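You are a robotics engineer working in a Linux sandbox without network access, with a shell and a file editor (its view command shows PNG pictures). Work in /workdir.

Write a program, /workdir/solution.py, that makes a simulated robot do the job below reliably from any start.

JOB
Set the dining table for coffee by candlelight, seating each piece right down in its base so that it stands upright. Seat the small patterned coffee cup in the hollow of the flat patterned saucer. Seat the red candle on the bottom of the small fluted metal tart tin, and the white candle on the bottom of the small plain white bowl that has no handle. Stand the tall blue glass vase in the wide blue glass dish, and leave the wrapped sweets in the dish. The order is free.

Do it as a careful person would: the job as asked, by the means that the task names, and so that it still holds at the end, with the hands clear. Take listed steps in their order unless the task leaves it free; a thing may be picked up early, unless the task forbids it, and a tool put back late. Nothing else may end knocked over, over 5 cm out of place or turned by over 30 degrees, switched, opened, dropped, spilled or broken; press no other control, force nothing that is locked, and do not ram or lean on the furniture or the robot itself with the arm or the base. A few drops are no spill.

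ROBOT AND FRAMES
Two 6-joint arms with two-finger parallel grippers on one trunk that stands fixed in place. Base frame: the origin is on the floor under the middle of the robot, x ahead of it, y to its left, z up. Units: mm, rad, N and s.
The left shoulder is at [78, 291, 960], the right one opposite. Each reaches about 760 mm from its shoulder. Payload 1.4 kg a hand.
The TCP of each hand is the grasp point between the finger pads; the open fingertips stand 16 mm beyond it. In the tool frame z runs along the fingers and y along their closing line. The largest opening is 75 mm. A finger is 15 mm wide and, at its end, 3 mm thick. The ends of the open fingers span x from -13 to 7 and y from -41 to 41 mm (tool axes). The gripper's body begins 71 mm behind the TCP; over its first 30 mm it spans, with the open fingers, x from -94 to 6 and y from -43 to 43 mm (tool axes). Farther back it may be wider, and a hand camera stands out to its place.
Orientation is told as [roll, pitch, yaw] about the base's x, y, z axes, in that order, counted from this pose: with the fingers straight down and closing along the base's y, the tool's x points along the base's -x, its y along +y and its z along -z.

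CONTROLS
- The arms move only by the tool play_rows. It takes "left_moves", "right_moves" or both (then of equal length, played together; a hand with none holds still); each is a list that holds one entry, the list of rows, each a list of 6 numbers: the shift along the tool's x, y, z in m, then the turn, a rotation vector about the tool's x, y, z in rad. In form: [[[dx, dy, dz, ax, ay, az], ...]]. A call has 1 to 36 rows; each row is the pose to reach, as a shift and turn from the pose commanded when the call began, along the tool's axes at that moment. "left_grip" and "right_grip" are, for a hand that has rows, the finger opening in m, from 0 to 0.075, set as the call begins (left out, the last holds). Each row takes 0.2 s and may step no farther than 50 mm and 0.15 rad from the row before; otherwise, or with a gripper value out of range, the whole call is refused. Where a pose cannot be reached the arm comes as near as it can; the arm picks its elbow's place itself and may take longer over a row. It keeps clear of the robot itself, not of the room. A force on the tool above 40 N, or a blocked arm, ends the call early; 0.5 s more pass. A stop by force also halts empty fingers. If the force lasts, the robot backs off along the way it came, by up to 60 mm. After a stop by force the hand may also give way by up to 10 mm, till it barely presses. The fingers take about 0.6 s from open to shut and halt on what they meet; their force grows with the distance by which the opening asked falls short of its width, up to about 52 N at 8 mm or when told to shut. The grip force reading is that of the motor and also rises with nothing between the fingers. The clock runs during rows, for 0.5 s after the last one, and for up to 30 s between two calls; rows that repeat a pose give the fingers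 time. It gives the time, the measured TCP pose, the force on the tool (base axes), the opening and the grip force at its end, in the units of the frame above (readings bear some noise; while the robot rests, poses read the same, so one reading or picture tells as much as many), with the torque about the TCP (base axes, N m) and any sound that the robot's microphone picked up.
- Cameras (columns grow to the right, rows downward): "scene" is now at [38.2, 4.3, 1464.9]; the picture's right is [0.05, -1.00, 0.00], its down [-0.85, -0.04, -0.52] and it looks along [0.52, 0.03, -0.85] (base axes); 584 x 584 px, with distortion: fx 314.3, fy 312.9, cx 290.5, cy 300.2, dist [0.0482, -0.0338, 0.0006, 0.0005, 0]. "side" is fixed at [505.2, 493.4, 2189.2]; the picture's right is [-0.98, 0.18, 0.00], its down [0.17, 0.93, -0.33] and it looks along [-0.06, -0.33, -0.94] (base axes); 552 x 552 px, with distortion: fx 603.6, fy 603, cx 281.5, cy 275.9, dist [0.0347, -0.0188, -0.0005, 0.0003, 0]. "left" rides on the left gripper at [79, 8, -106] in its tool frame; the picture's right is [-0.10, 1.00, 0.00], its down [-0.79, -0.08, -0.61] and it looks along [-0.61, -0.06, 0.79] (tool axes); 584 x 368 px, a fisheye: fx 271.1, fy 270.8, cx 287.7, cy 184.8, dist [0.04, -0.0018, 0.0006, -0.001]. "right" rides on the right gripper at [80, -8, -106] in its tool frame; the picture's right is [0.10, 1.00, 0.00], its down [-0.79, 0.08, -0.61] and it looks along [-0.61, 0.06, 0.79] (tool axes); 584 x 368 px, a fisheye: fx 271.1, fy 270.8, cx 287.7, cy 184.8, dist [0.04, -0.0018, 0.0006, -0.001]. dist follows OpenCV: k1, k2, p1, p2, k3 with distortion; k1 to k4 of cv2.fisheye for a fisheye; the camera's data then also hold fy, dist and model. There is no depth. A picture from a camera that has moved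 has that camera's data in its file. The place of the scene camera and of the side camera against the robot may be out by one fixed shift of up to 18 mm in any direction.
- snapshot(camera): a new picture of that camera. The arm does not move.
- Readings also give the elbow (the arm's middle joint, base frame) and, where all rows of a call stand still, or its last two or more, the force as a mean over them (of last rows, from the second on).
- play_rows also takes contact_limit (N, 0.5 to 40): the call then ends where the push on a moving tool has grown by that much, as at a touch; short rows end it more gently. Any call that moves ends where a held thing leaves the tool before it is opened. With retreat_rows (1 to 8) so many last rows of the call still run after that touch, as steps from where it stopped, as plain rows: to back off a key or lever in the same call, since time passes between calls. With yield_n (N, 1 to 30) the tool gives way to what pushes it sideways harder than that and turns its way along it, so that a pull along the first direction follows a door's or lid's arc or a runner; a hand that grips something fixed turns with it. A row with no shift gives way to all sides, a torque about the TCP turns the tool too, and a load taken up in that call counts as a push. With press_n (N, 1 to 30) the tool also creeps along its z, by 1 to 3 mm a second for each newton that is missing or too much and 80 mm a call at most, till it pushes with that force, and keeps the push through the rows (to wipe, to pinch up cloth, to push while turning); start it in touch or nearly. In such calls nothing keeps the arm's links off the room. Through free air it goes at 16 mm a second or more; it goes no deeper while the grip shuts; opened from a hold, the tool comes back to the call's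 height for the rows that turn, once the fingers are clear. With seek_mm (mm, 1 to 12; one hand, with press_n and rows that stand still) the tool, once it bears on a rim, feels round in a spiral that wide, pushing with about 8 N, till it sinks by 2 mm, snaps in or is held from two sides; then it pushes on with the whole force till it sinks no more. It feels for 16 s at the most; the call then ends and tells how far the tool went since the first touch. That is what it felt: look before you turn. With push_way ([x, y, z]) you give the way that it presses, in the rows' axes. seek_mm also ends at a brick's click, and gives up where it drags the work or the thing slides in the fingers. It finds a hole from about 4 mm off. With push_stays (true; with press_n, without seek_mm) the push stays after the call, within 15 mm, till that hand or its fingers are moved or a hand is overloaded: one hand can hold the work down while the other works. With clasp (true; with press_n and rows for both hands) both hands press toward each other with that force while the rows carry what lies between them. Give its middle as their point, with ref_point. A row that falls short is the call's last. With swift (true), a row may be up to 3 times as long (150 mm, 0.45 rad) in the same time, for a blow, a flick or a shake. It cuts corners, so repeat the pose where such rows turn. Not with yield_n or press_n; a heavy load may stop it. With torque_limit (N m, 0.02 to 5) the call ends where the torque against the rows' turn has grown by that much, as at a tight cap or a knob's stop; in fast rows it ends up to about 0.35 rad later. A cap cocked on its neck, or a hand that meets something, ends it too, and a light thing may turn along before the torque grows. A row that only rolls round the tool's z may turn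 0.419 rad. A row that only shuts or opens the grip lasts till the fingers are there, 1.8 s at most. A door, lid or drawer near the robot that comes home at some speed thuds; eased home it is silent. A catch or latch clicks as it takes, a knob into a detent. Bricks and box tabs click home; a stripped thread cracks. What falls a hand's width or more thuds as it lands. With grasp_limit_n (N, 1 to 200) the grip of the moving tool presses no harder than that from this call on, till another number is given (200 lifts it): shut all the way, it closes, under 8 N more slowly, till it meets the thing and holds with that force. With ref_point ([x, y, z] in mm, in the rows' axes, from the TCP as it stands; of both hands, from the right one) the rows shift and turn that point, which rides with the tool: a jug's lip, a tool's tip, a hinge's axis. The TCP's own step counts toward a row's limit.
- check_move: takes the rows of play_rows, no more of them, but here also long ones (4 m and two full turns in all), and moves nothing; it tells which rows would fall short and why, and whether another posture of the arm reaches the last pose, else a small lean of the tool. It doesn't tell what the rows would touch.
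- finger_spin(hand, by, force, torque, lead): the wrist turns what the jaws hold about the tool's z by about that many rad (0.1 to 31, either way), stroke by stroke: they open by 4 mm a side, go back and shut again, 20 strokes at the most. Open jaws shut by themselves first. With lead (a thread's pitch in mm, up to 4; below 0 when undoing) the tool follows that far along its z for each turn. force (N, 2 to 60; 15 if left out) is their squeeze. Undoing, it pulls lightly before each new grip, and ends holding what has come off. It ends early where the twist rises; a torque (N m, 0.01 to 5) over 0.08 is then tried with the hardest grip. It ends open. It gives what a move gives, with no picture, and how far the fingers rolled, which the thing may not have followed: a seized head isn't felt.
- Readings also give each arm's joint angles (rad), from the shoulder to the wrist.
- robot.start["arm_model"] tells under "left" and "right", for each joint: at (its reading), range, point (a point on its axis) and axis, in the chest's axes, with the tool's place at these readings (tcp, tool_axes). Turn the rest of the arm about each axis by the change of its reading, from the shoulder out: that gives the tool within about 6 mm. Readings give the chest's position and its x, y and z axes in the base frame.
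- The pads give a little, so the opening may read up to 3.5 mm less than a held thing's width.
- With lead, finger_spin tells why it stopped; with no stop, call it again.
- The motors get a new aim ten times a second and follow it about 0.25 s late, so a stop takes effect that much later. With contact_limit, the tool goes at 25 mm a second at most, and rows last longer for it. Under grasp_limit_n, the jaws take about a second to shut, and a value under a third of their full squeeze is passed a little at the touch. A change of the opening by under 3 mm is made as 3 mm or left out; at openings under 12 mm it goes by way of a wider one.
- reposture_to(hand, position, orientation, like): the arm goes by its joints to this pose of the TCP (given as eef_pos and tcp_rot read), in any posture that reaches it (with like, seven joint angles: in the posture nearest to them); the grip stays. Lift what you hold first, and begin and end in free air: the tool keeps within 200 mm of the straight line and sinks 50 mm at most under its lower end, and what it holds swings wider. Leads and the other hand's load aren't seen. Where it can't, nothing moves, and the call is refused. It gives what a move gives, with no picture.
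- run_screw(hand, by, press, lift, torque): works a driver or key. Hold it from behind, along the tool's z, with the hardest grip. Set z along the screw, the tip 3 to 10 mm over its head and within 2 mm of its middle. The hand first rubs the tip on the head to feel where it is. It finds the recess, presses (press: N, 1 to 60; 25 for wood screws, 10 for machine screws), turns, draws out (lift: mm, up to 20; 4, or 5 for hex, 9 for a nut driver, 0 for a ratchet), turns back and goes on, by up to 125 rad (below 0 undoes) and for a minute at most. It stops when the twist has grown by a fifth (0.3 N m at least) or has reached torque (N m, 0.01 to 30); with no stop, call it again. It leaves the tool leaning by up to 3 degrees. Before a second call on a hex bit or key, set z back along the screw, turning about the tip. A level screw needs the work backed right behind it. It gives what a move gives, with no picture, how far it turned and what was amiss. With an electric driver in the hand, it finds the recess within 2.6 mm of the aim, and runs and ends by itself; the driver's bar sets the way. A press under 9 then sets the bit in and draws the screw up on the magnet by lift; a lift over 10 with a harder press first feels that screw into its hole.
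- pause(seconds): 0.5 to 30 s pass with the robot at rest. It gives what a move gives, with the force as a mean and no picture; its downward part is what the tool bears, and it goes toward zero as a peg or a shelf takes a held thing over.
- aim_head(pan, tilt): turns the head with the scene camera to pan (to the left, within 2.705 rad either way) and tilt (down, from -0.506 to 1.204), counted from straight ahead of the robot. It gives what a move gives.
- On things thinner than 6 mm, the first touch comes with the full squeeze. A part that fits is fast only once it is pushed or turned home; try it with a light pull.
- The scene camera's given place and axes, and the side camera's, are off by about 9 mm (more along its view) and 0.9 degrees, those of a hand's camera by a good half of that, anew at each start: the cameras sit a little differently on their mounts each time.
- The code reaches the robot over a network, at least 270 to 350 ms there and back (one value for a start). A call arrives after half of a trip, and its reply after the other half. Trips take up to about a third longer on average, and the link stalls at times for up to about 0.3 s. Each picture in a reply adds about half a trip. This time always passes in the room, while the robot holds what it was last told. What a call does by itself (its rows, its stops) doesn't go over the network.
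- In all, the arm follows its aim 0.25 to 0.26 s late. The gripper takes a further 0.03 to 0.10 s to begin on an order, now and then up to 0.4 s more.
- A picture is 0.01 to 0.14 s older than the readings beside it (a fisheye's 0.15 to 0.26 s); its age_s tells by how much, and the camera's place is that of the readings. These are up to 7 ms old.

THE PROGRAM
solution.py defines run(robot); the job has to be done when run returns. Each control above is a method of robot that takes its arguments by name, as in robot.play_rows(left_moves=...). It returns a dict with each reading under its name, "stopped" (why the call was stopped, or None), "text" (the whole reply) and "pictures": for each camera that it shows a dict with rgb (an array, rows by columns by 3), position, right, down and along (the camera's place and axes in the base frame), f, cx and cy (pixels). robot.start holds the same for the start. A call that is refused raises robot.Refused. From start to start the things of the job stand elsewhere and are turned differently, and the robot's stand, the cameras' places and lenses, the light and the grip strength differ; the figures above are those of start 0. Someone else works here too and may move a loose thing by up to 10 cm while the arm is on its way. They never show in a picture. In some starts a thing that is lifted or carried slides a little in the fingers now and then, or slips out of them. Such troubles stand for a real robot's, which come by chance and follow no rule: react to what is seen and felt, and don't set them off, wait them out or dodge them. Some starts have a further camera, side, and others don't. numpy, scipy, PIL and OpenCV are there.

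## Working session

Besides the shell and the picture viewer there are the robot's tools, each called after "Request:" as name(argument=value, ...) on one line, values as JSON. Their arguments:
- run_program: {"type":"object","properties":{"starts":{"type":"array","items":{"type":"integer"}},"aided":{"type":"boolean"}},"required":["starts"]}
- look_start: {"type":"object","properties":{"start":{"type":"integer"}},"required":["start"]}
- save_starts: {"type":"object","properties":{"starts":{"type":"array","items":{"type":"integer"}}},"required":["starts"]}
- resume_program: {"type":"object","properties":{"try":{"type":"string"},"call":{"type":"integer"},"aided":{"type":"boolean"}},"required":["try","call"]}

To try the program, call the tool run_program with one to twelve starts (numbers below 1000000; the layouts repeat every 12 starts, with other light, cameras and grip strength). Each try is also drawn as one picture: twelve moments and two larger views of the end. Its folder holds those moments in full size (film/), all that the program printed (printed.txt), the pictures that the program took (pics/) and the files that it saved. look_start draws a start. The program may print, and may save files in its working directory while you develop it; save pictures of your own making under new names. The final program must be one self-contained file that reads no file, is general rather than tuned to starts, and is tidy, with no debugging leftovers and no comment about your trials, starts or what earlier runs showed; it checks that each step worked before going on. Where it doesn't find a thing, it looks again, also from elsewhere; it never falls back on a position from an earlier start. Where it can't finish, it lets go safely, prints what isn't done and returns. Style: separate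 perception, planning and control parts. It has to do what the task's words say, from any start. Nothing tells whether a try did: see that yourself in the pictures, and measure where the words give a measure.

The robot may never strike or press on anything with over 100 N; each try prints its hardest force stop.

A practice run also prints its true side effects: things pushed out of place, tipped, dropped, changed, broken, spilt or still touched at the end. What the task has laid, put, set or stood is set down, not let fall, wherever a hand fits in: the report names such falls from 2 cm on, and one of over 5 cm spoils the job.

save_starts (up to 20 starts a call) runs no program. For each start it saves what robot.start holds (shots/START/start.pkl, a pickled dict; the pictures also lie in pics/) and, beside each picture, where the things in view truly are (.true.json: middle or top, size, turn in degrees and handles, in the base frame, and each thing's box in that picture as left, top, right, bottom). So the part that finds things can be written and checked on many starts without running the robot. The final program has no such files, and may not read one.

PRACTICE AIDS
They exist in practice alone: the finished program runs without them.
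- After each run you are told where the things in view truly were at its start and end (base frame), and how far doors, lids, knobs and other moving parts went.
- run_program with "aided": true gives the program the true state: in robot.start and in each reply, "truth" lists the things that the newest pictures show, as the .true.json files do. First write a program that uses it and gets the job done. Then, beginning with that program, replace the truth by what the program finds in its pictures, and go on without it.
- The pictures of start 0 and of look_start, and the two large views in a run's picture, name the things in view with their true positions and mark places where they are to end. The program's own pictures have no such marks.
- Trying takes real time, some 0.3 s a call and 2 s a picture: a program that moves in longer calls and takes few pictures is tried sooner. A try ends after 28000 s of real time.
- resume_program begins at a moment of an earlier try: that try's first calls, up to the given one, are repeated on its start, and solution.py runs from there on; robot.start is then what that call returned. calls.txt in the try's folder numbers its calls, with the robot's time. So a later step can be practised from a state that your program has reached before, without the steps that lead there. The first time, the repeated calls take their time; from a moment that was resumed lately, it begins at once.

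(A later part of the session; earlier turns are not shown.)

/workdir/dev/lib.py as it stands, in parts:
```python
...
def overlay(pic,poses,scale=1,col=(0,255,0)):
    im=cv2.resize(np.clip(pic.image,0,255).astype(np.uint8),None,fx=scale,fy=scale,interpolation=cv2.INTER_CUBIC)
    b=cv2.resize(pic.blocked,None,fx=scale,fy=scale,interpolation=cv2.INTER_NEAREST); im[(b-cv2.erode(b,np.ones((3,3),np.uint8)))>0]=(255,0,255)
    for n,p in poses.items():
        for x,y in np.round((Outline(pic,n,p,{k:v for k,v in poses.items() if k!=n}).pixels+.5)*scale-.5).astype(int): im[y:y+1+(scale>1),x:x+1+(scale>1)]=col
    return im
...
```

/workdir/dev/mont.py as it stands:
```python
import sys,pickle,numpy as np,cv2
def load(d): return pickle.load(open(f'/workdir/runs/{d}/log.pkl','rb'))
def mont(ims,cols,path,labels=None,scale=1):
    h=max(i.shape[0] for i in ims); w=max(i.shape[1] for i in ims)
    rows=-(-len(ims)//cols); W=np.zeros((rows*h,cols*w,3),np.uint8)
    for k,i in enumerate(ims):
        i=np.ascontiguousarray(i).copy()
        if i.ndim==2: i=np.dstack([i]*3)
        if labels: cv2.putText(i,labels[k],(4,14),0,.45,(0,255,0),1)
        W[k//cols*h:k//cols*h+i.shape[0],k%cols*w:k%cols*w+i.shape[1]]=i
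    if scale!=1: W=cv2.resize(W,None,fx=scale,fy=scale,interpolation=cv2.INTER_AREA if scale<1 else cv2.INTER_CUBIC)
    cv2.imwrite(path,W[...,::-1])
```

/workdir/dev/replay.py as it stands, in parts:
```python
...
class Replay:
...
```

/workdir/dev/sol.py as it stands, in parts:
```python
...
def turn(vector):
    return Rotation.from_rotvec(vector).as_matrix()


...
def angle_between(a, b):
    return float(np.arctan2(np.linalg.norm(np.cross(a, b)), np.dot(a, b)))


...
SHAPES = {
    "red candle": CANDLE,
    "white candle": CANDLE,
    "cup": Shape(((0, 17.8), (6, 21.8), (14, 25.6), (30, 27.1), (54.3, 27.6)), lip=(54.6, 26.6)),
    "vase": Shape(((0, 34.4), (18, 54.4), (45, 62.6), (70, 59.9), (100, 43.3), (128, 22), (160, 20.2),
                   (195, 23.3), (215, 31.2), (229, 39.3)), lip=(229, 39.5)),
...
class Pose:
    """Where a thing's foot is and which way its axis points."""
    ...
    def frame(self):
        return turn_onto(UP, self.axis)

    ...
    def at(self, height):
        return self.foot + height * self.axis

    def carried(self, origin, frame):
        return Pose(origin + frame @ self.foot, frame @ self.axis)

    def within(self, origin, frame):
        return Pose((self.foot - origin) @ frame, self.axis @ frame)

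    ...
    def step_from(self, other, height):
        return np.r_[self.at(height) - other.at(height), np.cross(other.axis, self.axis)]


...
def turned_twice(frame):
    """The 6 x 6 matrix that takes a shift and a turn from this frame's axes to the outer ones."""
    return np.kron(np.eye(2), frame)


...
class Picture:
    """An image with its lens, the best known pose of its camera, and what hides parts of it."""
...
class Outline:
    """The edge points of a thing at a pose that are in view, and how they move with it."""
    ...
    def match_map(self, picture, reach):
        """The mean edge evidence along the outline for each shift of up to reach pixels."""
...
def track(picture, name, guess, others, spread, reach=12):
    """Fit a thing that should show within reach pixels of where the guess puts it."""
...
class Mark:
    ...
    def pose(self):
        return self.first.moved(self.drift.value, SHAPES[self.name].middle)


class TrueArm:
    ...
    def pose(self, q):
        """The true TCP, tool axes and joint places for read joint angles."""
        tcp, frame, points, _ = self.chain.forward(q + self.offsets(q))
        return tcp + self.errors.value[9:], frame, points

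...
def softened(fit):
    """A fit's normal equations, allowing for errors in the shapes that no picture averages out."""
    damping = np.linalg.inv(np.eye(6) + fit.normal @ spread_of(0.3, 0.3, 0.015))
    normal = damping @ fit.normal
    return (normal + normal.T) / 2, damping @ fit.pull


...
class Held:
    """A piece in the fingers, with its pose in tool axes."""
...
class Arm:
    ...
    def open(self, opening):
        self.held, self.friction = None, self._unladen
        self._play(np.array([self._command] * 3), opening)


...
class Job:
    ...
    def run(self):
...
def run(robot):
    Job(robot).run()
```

View /workdir/view/a.png

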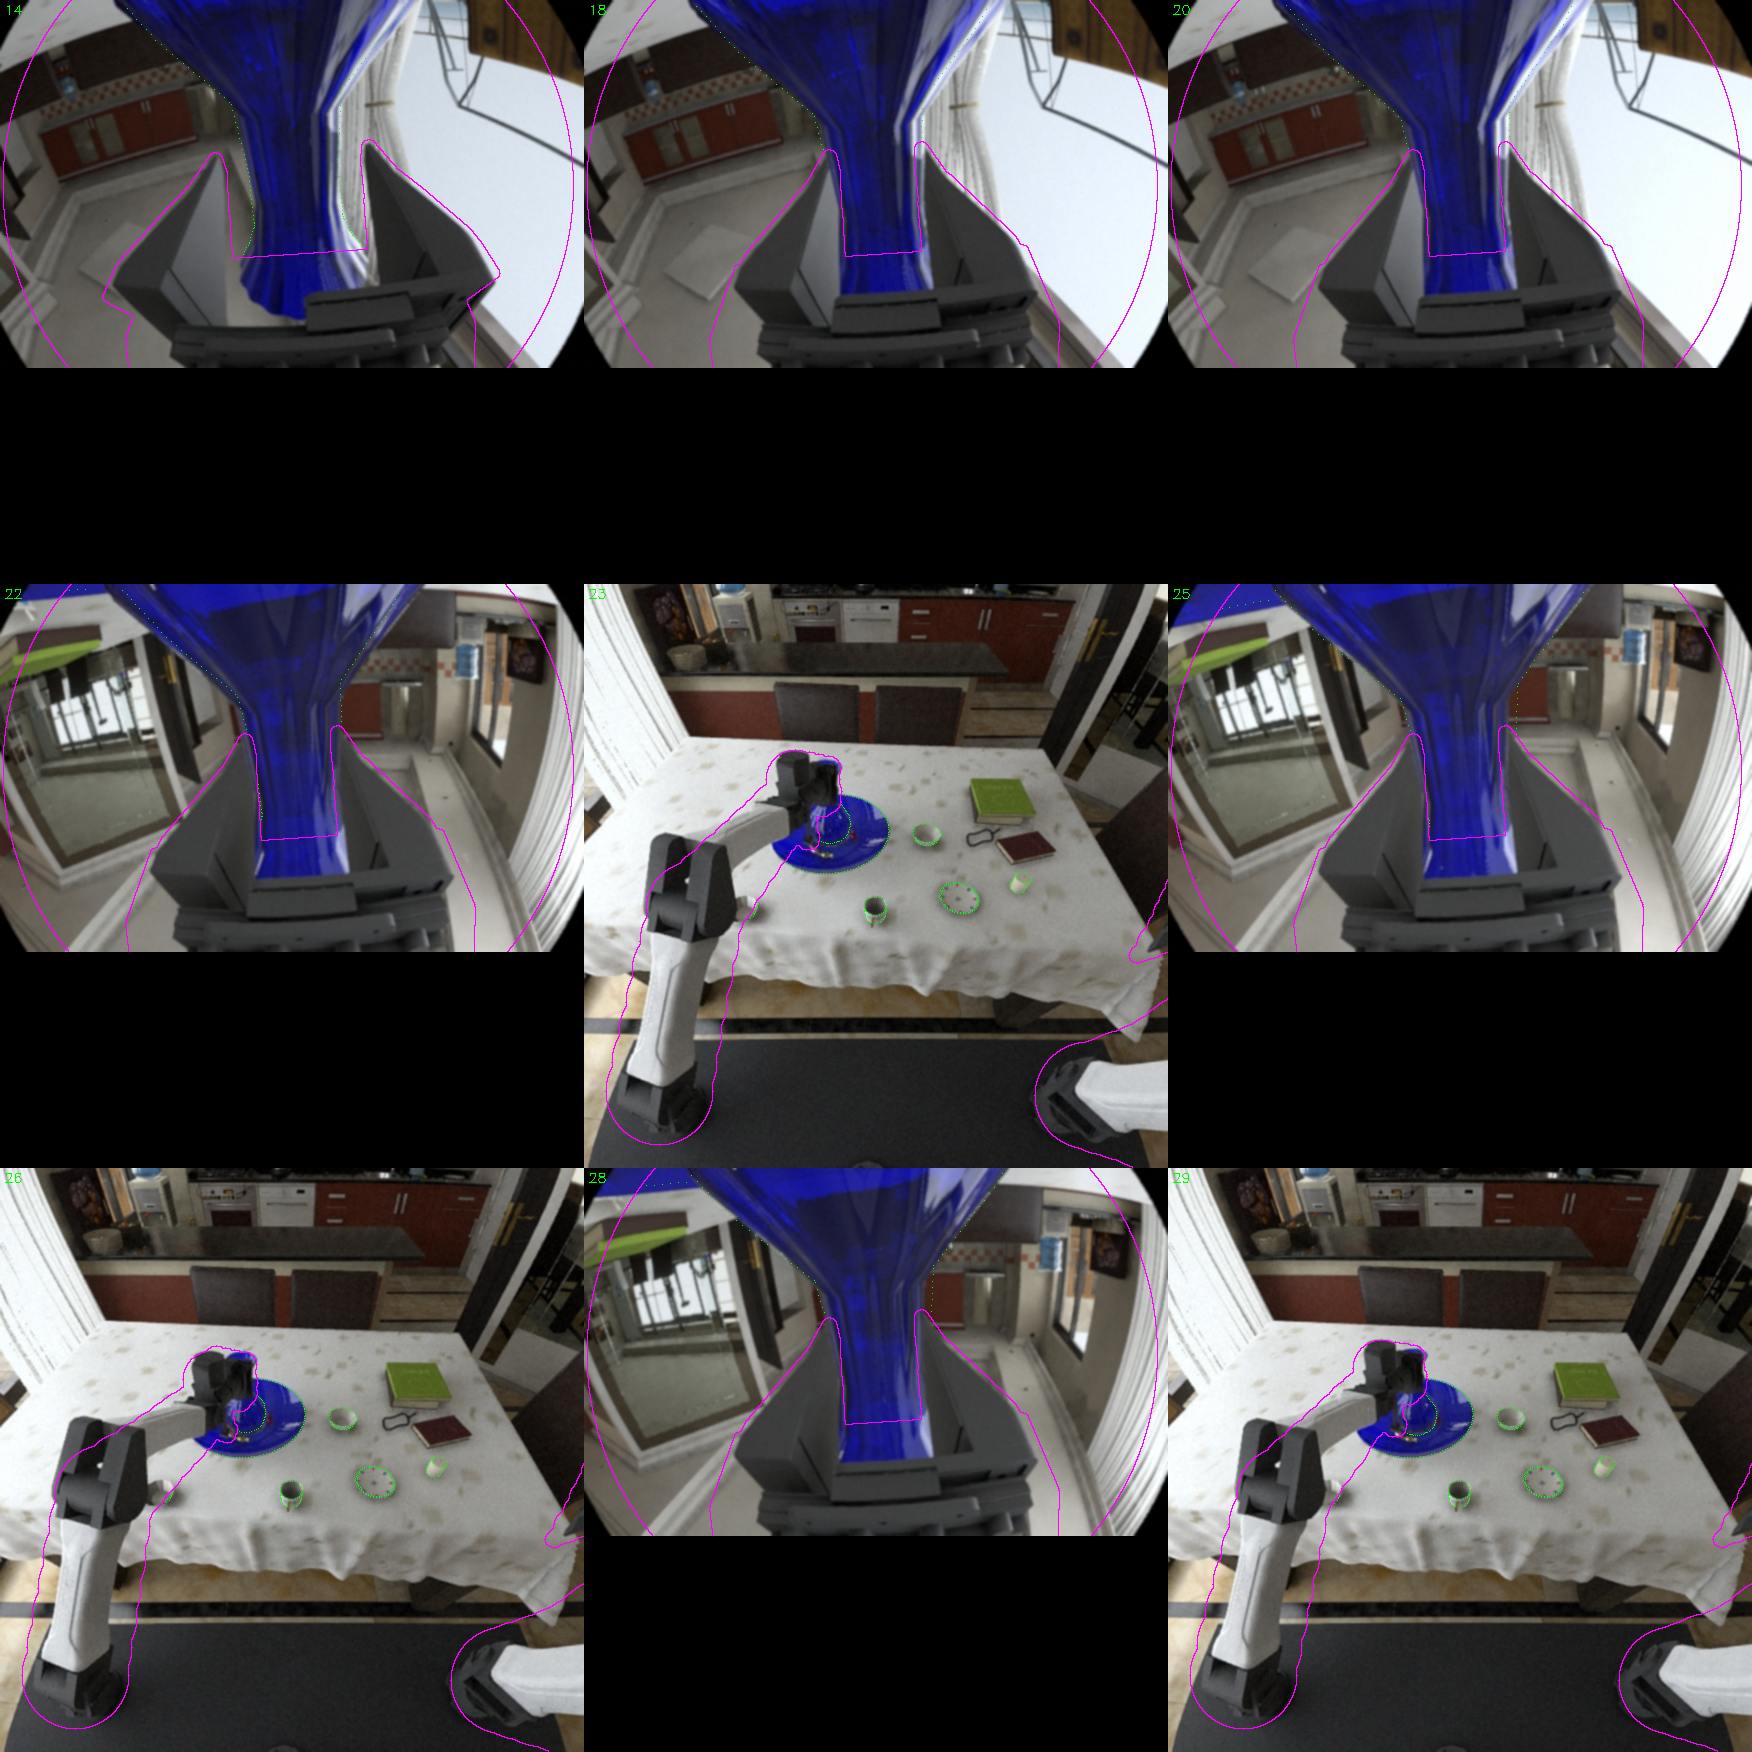

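```bash
cd /workdir/dev; python3 replay.py 009_start4 70 100 78 80 82 84 86 88 2>&1 | cut -c1-200
```

```text
70 l  to[ 240.  480. 1030.] err[ 0.8  1.4 -0.9] w74.9 F[-0. -2. -2.]
71 look s Dbcrstvw 
72 r  to[ 390. -300. 1000.] err[ 1.7 -2.1 -0.3] w74.9 F[-3. -1. -0.]
73 look r Dbcsvw 
74 r  to[ 523. -403.  934.] err[-3.1  2.1 -4. ] w74.9 F[-2.  0.  2.]
75 look r Dbsw whit[ 556.4 -408.9  816.1] 
76 r  to[ 549. -407.  896.] err[ 1.2 -1.8  1.5] w74.9 F[-6.  1.  0.]
77 look r bw whit[ 556.9 -408.9  816. ] 
78 r  to[ 557. -409.  854.] err[-1.1  3.7 -2.6] w74.9 F[-1.  0.  2.]
79 r  to[ 557. -409.  854.] err[-1.2  1.2 -2. ] w74.9 F[-3.  0. -2.]
80 look r bw whit[ 556.6 -408.5  816.1] 
82 look r bw held[ 564.1 -408.7  819.8] l12.4 in[24.6  1.7 21.9] 0.50 
83 r  to[ 558. -409.  873.] err[-0.8 -0.1 -4.7] w38.3 F[ 1.  1. -3.]
84 look r bw held[ 561.5 -410.1  835.9] l11.6 in[25.2  1.1 21.2] 0.54 | TRUE  candle [548, -409, 855] t1
white candle: its place is out of reach
85 r  to[ 562. -401.  866.] err[ 1.3 -0.6  5.7] w38.3 F[-9.  1. -0.]
86 look r bw held[ 561.9 -402.5  840. ] l1.0 in[25.2  0.9 21. ] 0.58 | TRUE  candle [552, -404, 859] t11
87 r  to[ 562. -401.  859.] err[-0.7  1.3 -0.2] w38.3 F[-1. -0.  2.]
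88 r  to[ 562. -401.  859.] err[-0.5  0.6 -0.4] w38.3 F[-4.  1.  0.]
89 look r Dbw held[ 557.9 -399.   825.3] l0.9 in[26.   0.8 20.1] 0.69 | TRUE  candle [549, -401, 845] t13
90 r  to[ 563. -401.  859.] err[ 0.3 -1.3  0.7] w38.3 F[-6.  2. -1.]
91 r  to[ 563. -401.  859.] err[ 1.8 -0.2  0.9] w38.3 F[-4.  0.  1.]
92 r  to[ 563. -401.  859.] err[ 0.1  1.4 -0.3] w38.3 F[ 1. -1.  0.]
93 look r Dbw held[ 559.6 -399.3  825.7] l0.2 in[25.9  0.8 20.2] 0.72 | TRUE  candle [551, -402, 845] t12
94 r T to[ 563. -401.  843.] err[ 5.7 -2.  11.6] w38.3 F[-1.  0.  3.]
95 look r bw held[ 567.4 -401.8  821.4] l2.1 in[25.7  0.9 20.7] 0.65 | TRUE  candle [558, -403, 842] t10
96 r  to[ 563. -401.  859.] err[ 0.5 -0.2 -2.5] w38.3 F[ 0. -1. -2.]
97 look r bw held[ 559.6 -401.5  823.6] l0.9 in[25.9  0.8 20.1] 0.67 | TRUE  candle [551, -403, 843] t12
98 r T to[ 563. -401.  843.] err[ 4.6 -3.1 11.4] w38.3 F[ 0. -0.  4.]
99 look r bw held[ 566.3 -402.9  821.2] l1.9 in[25.7  0.9 20.7] 0.65 | TRUE  candle [557, -404, 842] t10
100 r  to[ 563. -401.  859.] err[ 0.7 -0.5 -0. ] w38.3 F[-2. -1. -2.]
end
```

View /workdir/view/a.png

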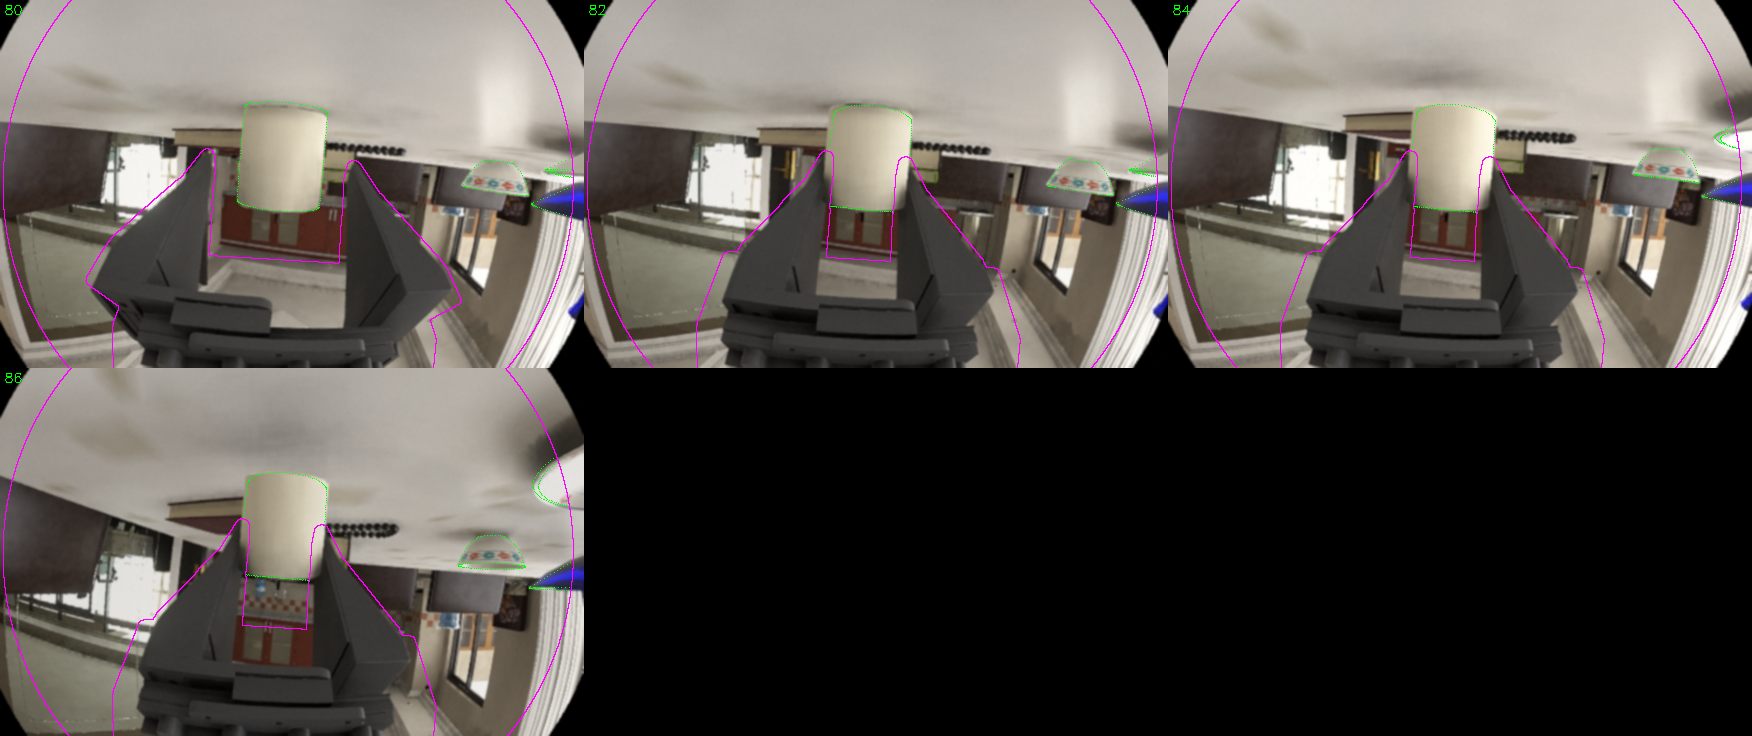

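```bash
cd /workdir/dev; cat t15.py; cat > t17.py <<'E'
"""collect held sequences from replays"""
from replay import *
import io,contextlib
out=[]
for d in sys.argv[1:]:
    L=load(d); R=Replay(L); job=Job(R)
    oi=sol.Held.__init__; oo=sol.Held.observe
    def init(s,name,pose):
        oi(s,name,pose); s.rec=dict(run=d,name=name,pose=pose,obs=[]); out.append(s.rec)
    def obs(s,picture,tcp,frame,others,ts):
        if picture.fisheye:
            r=L[R.i][2]; arm=[a for a in job.arms.values() if a.held is s][0]
            tr=[x for x in r.get('truth') or [] if 'centre' in x and x['name'] in ('votive candle','coffee cup','blue glass vase')]
            c=s.pose.carried(*arm.pose).at(SHAPES[s.name].middle)
            tr=min(tr,key=lambda x:np.linalg.norm(np.array(x['centre'])-c)) if tr else None
            s.rec['obs'].append(dict(i=R.i,data=r['pictures'][arm.side],eye=picture.eye.copy(),cframe=picture.frame.copy(),blocked=picture.blocked.copy(),tcp=tcp,frame=frame,others=others,width=arm.width,truth=tr and (tr['centre'],tr.get('tilt'))))
        return oo(s,picture,tcp,frame,others,ts)
    sol.Held.__init__=init; sol.Held.observe=obs
    with contextlib.redirect_stdout(io.StringIO()):
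        try: job.run()
        except End as e: pass
    sol.Held.__init__=oi; sol.Held.observe=oo
    print(d,R.i,len(L))
pickle.dump(out,open('held.pkl','wb'))
for r in out: print(r['run'],r['name'],len(r['obs']))
E
time python3 t17.py 009_start0 009_start1 009_start3 009_start4
```

```text
# held tracker on recorded pictures
from lib import *
import time
def test(run,side,name,i0,idx):
    L=load(run); f=Feed(L); job=Job(f); lk=spy(job); a=job.arms[side]; ims=[];lab=[]
    for i,(n,k,r,t) in enumerate(L):
        if 'left_eef_pos' in r:
            for b in job.arms.values(): b._read(r)
        if n=='snapshot' and k['camera']==side and i<i0 and len(lk._finger_fits[side])<3 and a.width>70:
            lk._hand_shot(Picture(r['pictures'][side]),a)
        if i in idx:
            p=Picture(r['pictures'][side]); p.eye,p.frame=a.true.mount; block_gripper(p,np.zeros(3),np.eye(3),a.width)
            if i==idx[0]: h=Held(name,POSE)
            t0=time.time(); ok=h.observe(p,np.zeros(3),np.eye(3),{},np.zeros((6,6)))
            print(i,ok,'score %.2f'%h._usual_score,'foot',h.pose.foot,'slant %.1f roll %.1f'%(np.degrees(np.arctan2(-h.pose.axis[0],-h.pose.axis[2])),np.degrees(h.pose.axis[1])),'%.2fs'%(time.time()-t0))
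            ims.append(overlay(p,{name:h.pose})); lab.append(str(i))
    return ims,lab
POSE=grasp_at(22,39); A=test('005_start0','right','cup',140,[141,143,145,150,155,160,165,168])
POSE=grasp_at(85,163); B=test('005_start0','left','vase',16,[17,22,24,27,33,38,42])
POSE=grasp_at(30,34); C=test('005_start0','right','white candle',107,[108,110,112,117,120,123])
mont(A[0][1::2]+B[0][1:3],3,'../view/a.png',A[1][1::2]+B[1][1:3])
009_start0 119 120
009_start1 131 132
009_start3 148 149
009_start4 213 214
009_start0 vase 5
009_start0 red candle 5
009_start0 white candle 6
009_start0 cup 5
009_start1 vase 5
009_start1 red candle 5
009_start1 white candle 7
009_start1 cup 5
009_start3 vase 2
009_start3 vase 6
009_start3 red candle 5
009_start3 white candle 5
009_start3 cup 5
009_start4 vase 8
009_start4 red candle 5
009_start4 white candle 12
009_start4 white candle 12
009_start4 cup 5
009_start4 white candle 5
real	3m10.226s
user	4m12.058s
sys	0m0.863s
```

```bash
cd /workdir/dev; cat > t18.py <<'E'
from lib import *
import time
SW={'vase':.015}
class Held2:
    def __init__(self, name, pose):
        self.name, self.pose = name, pose
        self._seen = None
        self._usual=0
    def loose(self):
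        sw=SW.get(self.name,.1); a=np.r_[self.pose.axis,0,0,0]
        return np.diag(np.square([2.5,1,2.5,.04,sw,.04]))+100*np.outer(a,a)
    def _search(self, picture, tcp, frame, others, spread):
        leads = []
        for slide, swing in product(range(-8,33,4),np.arange(-5,6)*.14 if self.name!='vase' else [0]):
            pose = Pose(self._seen.at(-slide), self._seen.axis).carried(tcp, frame @ turn([0, swing, 0]))
            outline = Outline(picture, self.name, pose, others)
            if len(outline) >= 12:
                leads.append((outline.match_map(picture, 6).max(), pose))
        leads.sort(key=lambda lead: -lead[0])
        return [fit for _, pose in leads[:4] if (fit := track(picture, self.name, pose, others, spread, 6))]
    def observe(self,picture,tcp,frame,others):
        axes, middle = turned_twice(frame), SHAPES[self.name].middle
        loose=axes@self.loose()@axes.T
        first=self._seen is None
        guess=(self.pose if first else self._seen).carried(tcp,frame)
        fit=track(picture,self.name,guess,others,loose,8)
        merit=fit.score if fit else 0
        self.srch=False
        if not first and merit<.85*self._usual:
            self.srch=True
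            for rival in self._search(picture,tcp,frame,others,loose):
                m=rival.score-.04-.2*angle_between(rival.pose.axis,guess.axis)
                if m>merit: fit,merit=rival,m
        self.fit=fit
        if fit is None: return False
        self._usual=fit.score
        seen=fit.pose.within(tcp,frame)
        if first: self._seen=seen; self.d=np.zeros(6); self.c=0; self.b=seen.step_from(self.pose,middle); return True
        self.d=seen.step_from(self._seen,middle)
        normal,_=softened(fit); s=axes@self.d
        self.c=s@normal@s
        return True
if __name__=='__main__':
  for r in pickle.load(open('held.pkl','rb')):
    if sys.argv[1:] and not any(a in r['name'] for a in sys.argv[1:]): continue
    h=Held2(r['name'],r['pose']); print(r['run'],r['name'],r['pose'].foot)
    t0=None
    for o in r['obs'][:8]:
        p=Picture(o['data']); p.eye,p.frame,p.blocked=o['eye'],o['cframe'],o['blocked']
        ok=h.observe(p,o['tcp'],o['frame'],o['others'])
        s=''
        if o['truth']:
            t=(np.array(o['truth'][0])-o['tcp'])@o['frame']; t0=t if t0 is None else t0
            s='true slide %.0f t%s'%(-(t-t0)@h.pose.axis,o['truth'][1])
        d=h.d if o is not r['obs'][0] else h.b
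        print('  ',o['i'],'w%.1f sc %.2f'%(o['width'],h.fit.score if ok else 0),'S' if h.srch else ' ','slide %.1f side %.1f sw %.1f roll %.1f c %.0f'%(-d[:3]@h.pose.axis,np.cross(h.pose.axis,d[:3])[1],np.degrees(d[4]),np.degrees(np.hypot(d[3],d[5])),h.c),s)
E
time python3 t18.py
```

```text
009_start0 vase [160.   -0.5  15.8]
   17 w43.7 sc 0.38   slide -0.3 side 1.3 sw 0.2 roll 0.6 c 0 true slide 0 t0
   19 w43.7 sc 0.35   slide 0.2 side -0.0 sw 0.3 roll 0.4 c 0 true slide 2 t1
   21 w43.0 sc 0.34 S slide 4.1 side 1.3 sw 0.8 roll 0.3 c 108 true slide 8 t3
   24 w43.0 sc 0.34   slide 3.3 side 4.1 sw -0.5 roll 0.1 c 109 true slide 8 t2
   27 w43.0 sc 0.37   slide 3.7 side 2.7 sw -0.5 roll 0.0 c 78 true slide 8 t2
009_start0 red candle [10.3  0.  28.1]
   44 w38.9 sc 0.64   slide -0.5 side 0.1 sw 0.3 roll 0.0 c 0 true slide 0 t0
   46 w38.9 sc 0.77   slide 0.1 side 0.2 sw 0.1 roll 0.0 c 0 true slide 1 t0
   48 w38.9 sc 0.71   slide 0.2 side 0.4 sw 0.3 roll 0.2 c 0 true slide 1 t1
   50 w38.9 sc 0.56 S slide -0.1 side -0.2 sw 0.5 roll 0.1 c 0 true slide 0 t0
   52 w38.9 sc 0.55   slide -0.2 side -0.6 sw 0.3 roll 0.4 c 0 true slide -0 t1
009_start0 white candle [19.1 -0.2 25.7]
   71 w38.9 sc 0.71   slide 0.1 side 0.0 sw -0.5 roll 0.2 c 0 true slide 0 t0
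   73 w38.9 sc 0.73   slide -0.4 side -1.0 sw -0.4 roll 0.2 c 2 true slide 1 t0
   75 w39.1 sc 0.71 S slide 12.3 side -0.0 sw -0.8 roll 1.9 c 1236 true slide 11 t2
   78 w39.1 sc 0.64 S slide 12.4 side 0.1 sw -0.6 roll 1.9 c 1273 true slide 12 t0
   80 w39.1 sc 0.67 S slide 12.3 side -0.0 sw -0.7 roll 1.9 c 1253 true slide 12 t0
   82 w39.1 sc 0.68 S slide 12.0 side -1.0 sw -0.5 roll 1.7 c 1313 true slide 12 t0
009_start0 cup [13.2  0.1 33.6]
   103 w54.1 sc 0.70   slide 0.0 side -0.4 sw -0.2 roll 0.0 c 0 true slide 0 t0
   105 w54.1 sc 0.58 S slide -0.3 side -0.4 sw -0.1 roll 0.1 c 0 true slide 1 t0
   107 w52.9 sc 0.65   slide -0.2 side -1.9 sw -0.3 roll 0.2 c 8 true slide -0 t0
   109 w52.9 sc 0.75   slide -0.2 side -1.8 sw -0.4 roll 0.2 c 8 true slide -1 t0
   111 w52.9 sc 0.73   slide -0.0 side -1.5 sw -0.4 roll 0.1 c 6 true slide -1 t0
009_start1 vase [155.5   0.2  13.9]
   15 w43.9 sc 0.35   slide 3.4 side 1.8 sw -0.6 roll 1.2 c 0 true slide 0 t0
   17 w43.9 sc 0.37   slide -0.6 side -1.0 sw -0.5 roll 0.5 c 13 true slide 2 t1
   19 w43.9 sc 0.31 S slide 0.2 side 0.9 sw -0.4 roll 0.1 c 2 true slide 4 t3
   22 w43.9 sc 0.33   slide 1.2 side -0.1 sw -0.5 roll 0.3 c 7 true slide 3 t1
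   25 w43.9 sc 0.34   slide 1.3 side -0.4 sw -0.3 roll 0.3 c 7 true slide 3 t0
009_start1 red candle [12.5  0.1 25.9]
   49 w38.0 sc 0.73   slide -0.2 side -1.0 sw -0.3 roll 0.2 c 0 true slide 0 t0
   51 w38.0 sc 0.83   slide 0.1 side 0.2 sw 0.0 roll 0.1 c 0 true slide 0 t0
   53 w38.0 sc 0.80   slide 0.1 side 0.3 sw 0.2 roll 0.1 c 0 true slide 2 t1
   57 w38.0 sc 0.70   slide 0.0 side 0.0 sw 0.2 roll 0.1 c 0 true slide 1 t0
   59 w38.0 sc 0.75   slide -0.2 side -0.9 sw 0.3 roll 0.1 c 1 true slide 0 t1
009_start1 white candle [18.8 -0.1 25.8]
   78 w38.7 sc 0.67   slide -0.7 side -0.8 sw -0.3 roll 0.3 c 0 true slide 0 t0
   80 w38.7 sc 0.63   slide -0.1 side -0.7 sw 0.0 roll 0.1 c 1 true slide 0 t1
   82 w38.7 sc 0.69   slide 0.3 side 0.2 sw 0.7 roll 0.2 c 1 true slide -3 t1
   86 w38.7 sc 0.63   slide 0.2 side -0.9 sw 0.7 roll 0.4 c 3 true slide -0 t0
   90 w38.7 sc 0.67   slide 0.3 side -0.0 sw 0.6 roll 0.2 c 2 true slide -1 t1
   93 w38.7 sc 0.68   slide 0.2 side -0.1 sw 0.5 roll 0.0 c 2 true slide -2 t1
   95 w38.7 sc 0.69   slide -0.0 side -1.7 sw 0.8 roll 0.2 c 2 true slide -2 t1
009_start1 cup [16.  -0.2 36.8]
   114 w54.1 sc 0.82   slide -0.5 side -0.7 sw -0.0 roll 0.0 c 0 true slide 0 t0
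   116 w54.1 sc 0.79   slide -0.1 side -0.1 sw -0.0 roll 0.0 c 0 true slide 0 t1
   118 w53.4 sc 0.55 S slide -0.4 side -0.8 sw -0.8 roll 0.0 c 1 true slide -2 t1
   121 w53.4 sc 0.66   slide -0.4 side -0.8 sw -0.8 roll 0.1 c 1 true slide -1 t0
   123 w53.4 sc 0.71   slide -0.1 side -0.5 sw -0.2 roll 0.1 c 0 true slide -2 t0
009_start3 vase [164.3  -0.2  13.6]
   19 w44.5 sc 0.16   slide -6.5 side 0.2 sw -0.2 roll 0.1 c 0 true slide 0 t0
   21 w44.5 sc 0.33   slide 4.2 side 2.1 sw -0.3 roll 0.3 c 81 true slide 3 t1
009_start3 vase [162.5  -1.   14.5]
   41 w44.5 sc 0.38   slide 0.8 side -0.3 sw -0.2 roll 0.1 c 0 true slide 0 t0
   43 w44.5 sc 0.41   slide 0.3 side -0.1 sw -0.2 roll 0.3 c 1 true slide 2 t1
   45 w46.6 sc 0.28 S slide 11.3 side -3.4 sw -0.1 roll 0.3 c 572 true slide 14 t5
   47 w46.6 sc 0.24   slide -0.0 side -0.5 sw -0.2 roll 0.6 c 1 true slide 13 t9
   49 w46.6 sc 0.30 S slide 23.6 side 0.6 sw 0.1 roll 0.1 c 1291 true slide 14 t7
   51 w46.6 sc 0.36 S slide 12.1 side -1.1 sw 0.0 roll 0.1 c 655 true slide 14 t10
009_start3 red candle [ 9.2  0.3 29. ]
   67 w38.5 sc 0.60   slide -0.3 side 0.2 sw 0.7 roll 0.1 c 0 true slide 0 t0
   69 w38.5 sc 0.80   slide 0.1 side 0.2 sw -0.0 roll 0.2 c 0 true slide 1 t0
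   71 w38.2 sc 0.79   slide 0.0 side -1.2 sw 0.3 roll 0.0 c 5 true slide 1 t0
   75 w38.2 sc 0.64 S slide -0.0 side -1.3 sw 0.3 roll 0.1 c 5 true slide 1 t1
   77 w38.2 sc 0.66   slide -0.2 side -1.7 sw 0.4 roll 0.1 c 4 true slide 0 t1
009_start3 white candle [21.6 -0.  26.3]
   104 w38.2 sc 0.62   slide -0.4 side 0.1 sw -0.5 roll 1.0 c 0 true slide 0 t0
   106 w38.2 sc 0.69   slide -0.3 side -1.2 sw 0.2 roll 0.6 c 3 true slide 1 t1
   108 w38.2 sc 0.62   slide -0.1 side -0.4 sw 0.6 roll 1.0 c 2 true slide -1 t1
   112 w38.2 sc 0.56   slide -0.2 side -1.3 sw 0.4 roll 1.0 c 2 true slide -1 t0
   114 w38.2 sc 0.63   slide -0.3 side -1.2 sw 1.2 roll 1.0 c 6 true slide -1 t0
009_start3 cup [14.5 -0.1 33.5]
   131 w54.7 sc 0.79   slide -1.7 side -1.5 sw -0.1 roll 0.1 c 0 true slide 0 t1
   133 w54.7 sc 0.68   slide -0.1 side -0.4 sw -0.0 roll 0.1 c 0 true slide -1 t1
   135 w54.7 sc 0.59   slide -0.3 side -0.6 sw -0.0 roll 0.2 c 1 true slide -1 t0
   137 w54.7 sc 0.83   slide -0.1 side -0.3 sw -0.0 roll 0.0 c 0 true slide -1 t0
   139 w54.7 sc 0.78   slide -0.1 side -0.1 sw -0.0 roll 0.1 c 0 true slide -1 t0
009_start4 vase [163.   -0.4  14.1]
   18 w43.2 sc 0.39   slide 0.9 side 1.8 sw -0.6 roll 1.2 c 0 true slide 0 t0
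   20 w43.2 sc 0.42   slide -0.7 side 0.6 sw 0.1 roll 0.4 c 2 true slide 2 t1
   22 w43.2 sc 0.32 S slide -1.0 side 1.9 sw -0.2 roll 1.2 c 10 true slide 4 t7
   25 w43.2 sc 0.35 S slide -2.1 side 1.8 sw 0.5 roll 0.9 c 34 true slide 4 t4
   28 w43.2 sc 0.32 S slide -0.8 side 2.0 sw -0.5 roll 0.4 c 1 true slide 4 t8
   31 w43.2 sc 0.39   slide 0.9 side -0.9 sw 0.0 roll 0.6 c 3 true slide 4 t4
   34 w43.2 sc 0.35 S slide 1.3 side -2.7 sw 0.8 roll 0.4 c 7 true slide 2 t2
   37 w43.2 sc 0.39 S slide 0.3 side -0.3 sw 0.2 roll 1.0 c 2 true slide 2 t3
009_start4 red candle [ 9.2 -0.1 29.2]
   54 w38.0 sc 0.63   slide -0.2 side -0.6 sw -0.7 roll 1.6 c 0 true slide 0 t0
   56 w38.0 sc 0.77   slide 0.1 side 0.2 sw -0.1 roll 0.2 c 0 true slide 1 t1
   58 w38.0 sc 0.80   slide -0.1 side 0.1 sw 1.4 roll 1.1 c 4 true slide -0 t1
   60 w38.0 sc 0.59 S slide -0.3 side -0.4 sw 1.4 roll 1.0 c 3 true slide -0 t0
   62 w38.0 sc 0.65   slide -0.4 side -0.7 sw 1.5 roll 1.0 c 4 true slide -1 t1
009_start4 white candle [32.   0.2 17.2]
   82 w38.3 sc 0.44   slide 0.9 side -2.5 sw 0.9 roll 0.0 c 0 true slide 0 t0
   84 w38.3 sc 0.38   slide -3.8 side -3.6 sw -1.3 roll 1.3 c 82 true slide 1 t1
   86 w38.3 sc 0.66   slide -2.0 side 5.4 sw -3.0 roll 0.9 c 95 true slide 2 t11
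   89 w38.3 sc 0.74   slide -1.7 side 4.5 sw -3.0 roll 0.3 c 74 true slide 2 t13
   93 w38.3 sc 0.77   slide -1.8 side 4.3 sw -3.0 roll 0.3 c 70 true slide 2 t12
   95 w38.3 sc 0.74   slide -2.0 side 4.8 sw -4.0 roll 0.2 c 90 true slide 0 t10
   97 w38.3 sc 0.75   slide -1.9 side 4.4 sw -3.4 roll 0.3 c 75 true slide 2 t12
   99 w38.3 sc 0.73   slide -1.9 side 4.8 sw -3.9 roll 0.3 c 90 true slide 0 t10
009_start4 white candle [35.2  0.2 18.1]
   124 w38.6 sc 0.43   slide 0.1 side -2.5 sw -0.8 roll 0.4 c 0 true slide 0 t0
   126 w38.6 sc 0.66 S slide -1.6 side 5.7 sw -1.6 roll 0.4 c 84 true slide 1 t0
   128 w38.6 sc 0.71   slide -2.2 side 3.8 sw -4.2 roll 0.3 c 74 true slide 3 t12
   132 w38.6 sc 0.77   slide -1.8 side 3.6 sw -2.6 roll 0.7 c 58 true slide 2 t12
   134 w38.6 sc 0.74   slide -1.6 side 4.2 sw -2.1 roll 0.8 c 63 true slide 3 t12
   136 w38.6 sc 0.75   slide -1.5 side 5.0 sw -2.3 roll 0.7 c 81 true slide 1 t10
   140 w38.6 sc 0.76   slide -1.7 side 3.8 sw -2.5 roll 0.8 c 59 true slide 3 t12
   142 w38.6 sc 0.75   slide -1.6 side 4.8 sw -2.4 roll 0.5 c 79 true slide 2 t10
009_start4 cup [ 9.7  0.  32.8]
   167 w54.1 sc 0.74   slide -0.4 side -0.1 sw -0.5 roll 0.3 c 0 true slide 0 t0
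   169 w54.1 sc 0.43 S slide -0.4 side -0.7 sw -0.2 roll 0.1 c 1 true slide -0 t0
   171 w54.1 sc 0.59   slide -0.2 side -0.4 sw -0.0 roll 0.1 c 0 true slide -3 t0
   173 w54.1 sc 0.72   slide -0.1 side -0.1 sw 0.0 roll 0.1 c 0 true slide -4 t0
   175 w54.1 sc 0.62   slide 0.0 side 0.1 sw 0.0 roll 0.0 c 0 true slide -3 t0
009_start4 white candle [32.2 -0.3 18.3]
   192 w38.6 sc 0.41   slide 1.0 side -3.8 sw 1.0 roll 0.4 c 0 true slide 0 t0
   194 w38.6 sc 0.52   slide 0.4 side 0.9 sw 3.1 roll 0.0 c 5 true slide 1 t0
   196 w38.6 sc 0.70 S slide -2.0 side 5.1 sw -4.2 roll 0.1 c 99 true slide -4 t4
   200 w38.6 sc 0.60 S slide -3.8 side 2.1 sw -13.8 roll 1.8 c 344 true slide -1 t2
   203 w38.6 sc 0.00 S slide -3.8 side 2.1 sw -13.8 roll 1.8 c 344 true slide -1 t1
real	0m19.523s
user	0m19.764s
sys	0m1.237s
```

```bash
cd /workdir/dev; cat > t19.py <<'E'
from lib import *
ims=[];lab=[]
for r in pickle.load(open('held.pkl','rb')):
    if r['name']!='vase': continue
    for o in r['obs'][:8:2]:
        p=Picture(o['data']); p.eye,p.frame,p.blocked=o['eye'],o['cframe'],o['blocked']
        R,G,B=np.moveaxis(p.image,-1,0)
        b=np.clip((B-np.maximum(R,G))/(B+25)*3.5,0,1)*200
        p.image=np.dstack([b]*3).astype(np.float32)
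        ims.append(overlay(p,{'vase':r['pose'].carried(o['tcp'],o['frame'])})[:300,90:490]); lab.append(r['run'][-1]+' %d'%o['i'])
mont(ims,4,'../view/a.png',lab)
for s in range(12):
    th={}
    for f in glob.glob(f'/workdir/shots/{s}/pics/*.true.json'):
        for x in json.load(open(f))['things']: th[x['name']+str(x.get('centre',''))]=x
    d=[x for x in th.values() if 'dish' in x['name']][0]; c=np.array(d.get('centre',d.get('top')))
    print(s,[(int(np.hypot(*(np.array(x['centre'])-c)[:2])),x['size']) for x in th.values() if 'sweet' in x['name']])
E
python3 t19.py
```

```text
0 [(69, [34.0, 16.0, 13.0]), (68, [34.0, 16.0, 13.0]), (69, [34.0, 16.0, 13.0]), (69, [34.0, 16.0, 13.0])]
1 [(69, [34.0, 16.0, 13.0]), (68, [34.0, 16.0, 13.0]), (69, [34.0, 16.0, 13.0])]
2 []
3 []
4 [(68, [34.0, 16.0, 13.0]), (68, [34.0, 16.0, 13.0])]
5 []
6 [(69, [34.0, 16.0, 13.0]), (68, [34.0, 16.0, 13.0]), (69, [34.0, 16.0, 13.0])]
7 [(69, [34.0, 16.0, 13.0]), (68, [34.0, 16.0, 13.0]), (69, [34.0, 16.0, 13.0])]
8 [(69, [34.0, 16.0, 13.0]), (68, [34.0, 16.0, 13.0])]
9 [(69, [34.0, 16.0, 13.0]), (69, [34.0, 16.0, 13.0]), (69, [34.0, 16.0, 13.0]), (68, [34.0, 16.0, 13.0]), (69, [34.0, 16.0, 13.0])]
10 [(69, [34.0, 16.0, 13.0]), (69, [34.0, 16.0, 13.0]), (69, [34.0, 16.0, 13.0])]
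11 [(69, [34.0, 16.0, 13.0]), (68, [34.0, 16.0, 13.0]), (69, [34.0, 16.0, 13.0])]
```

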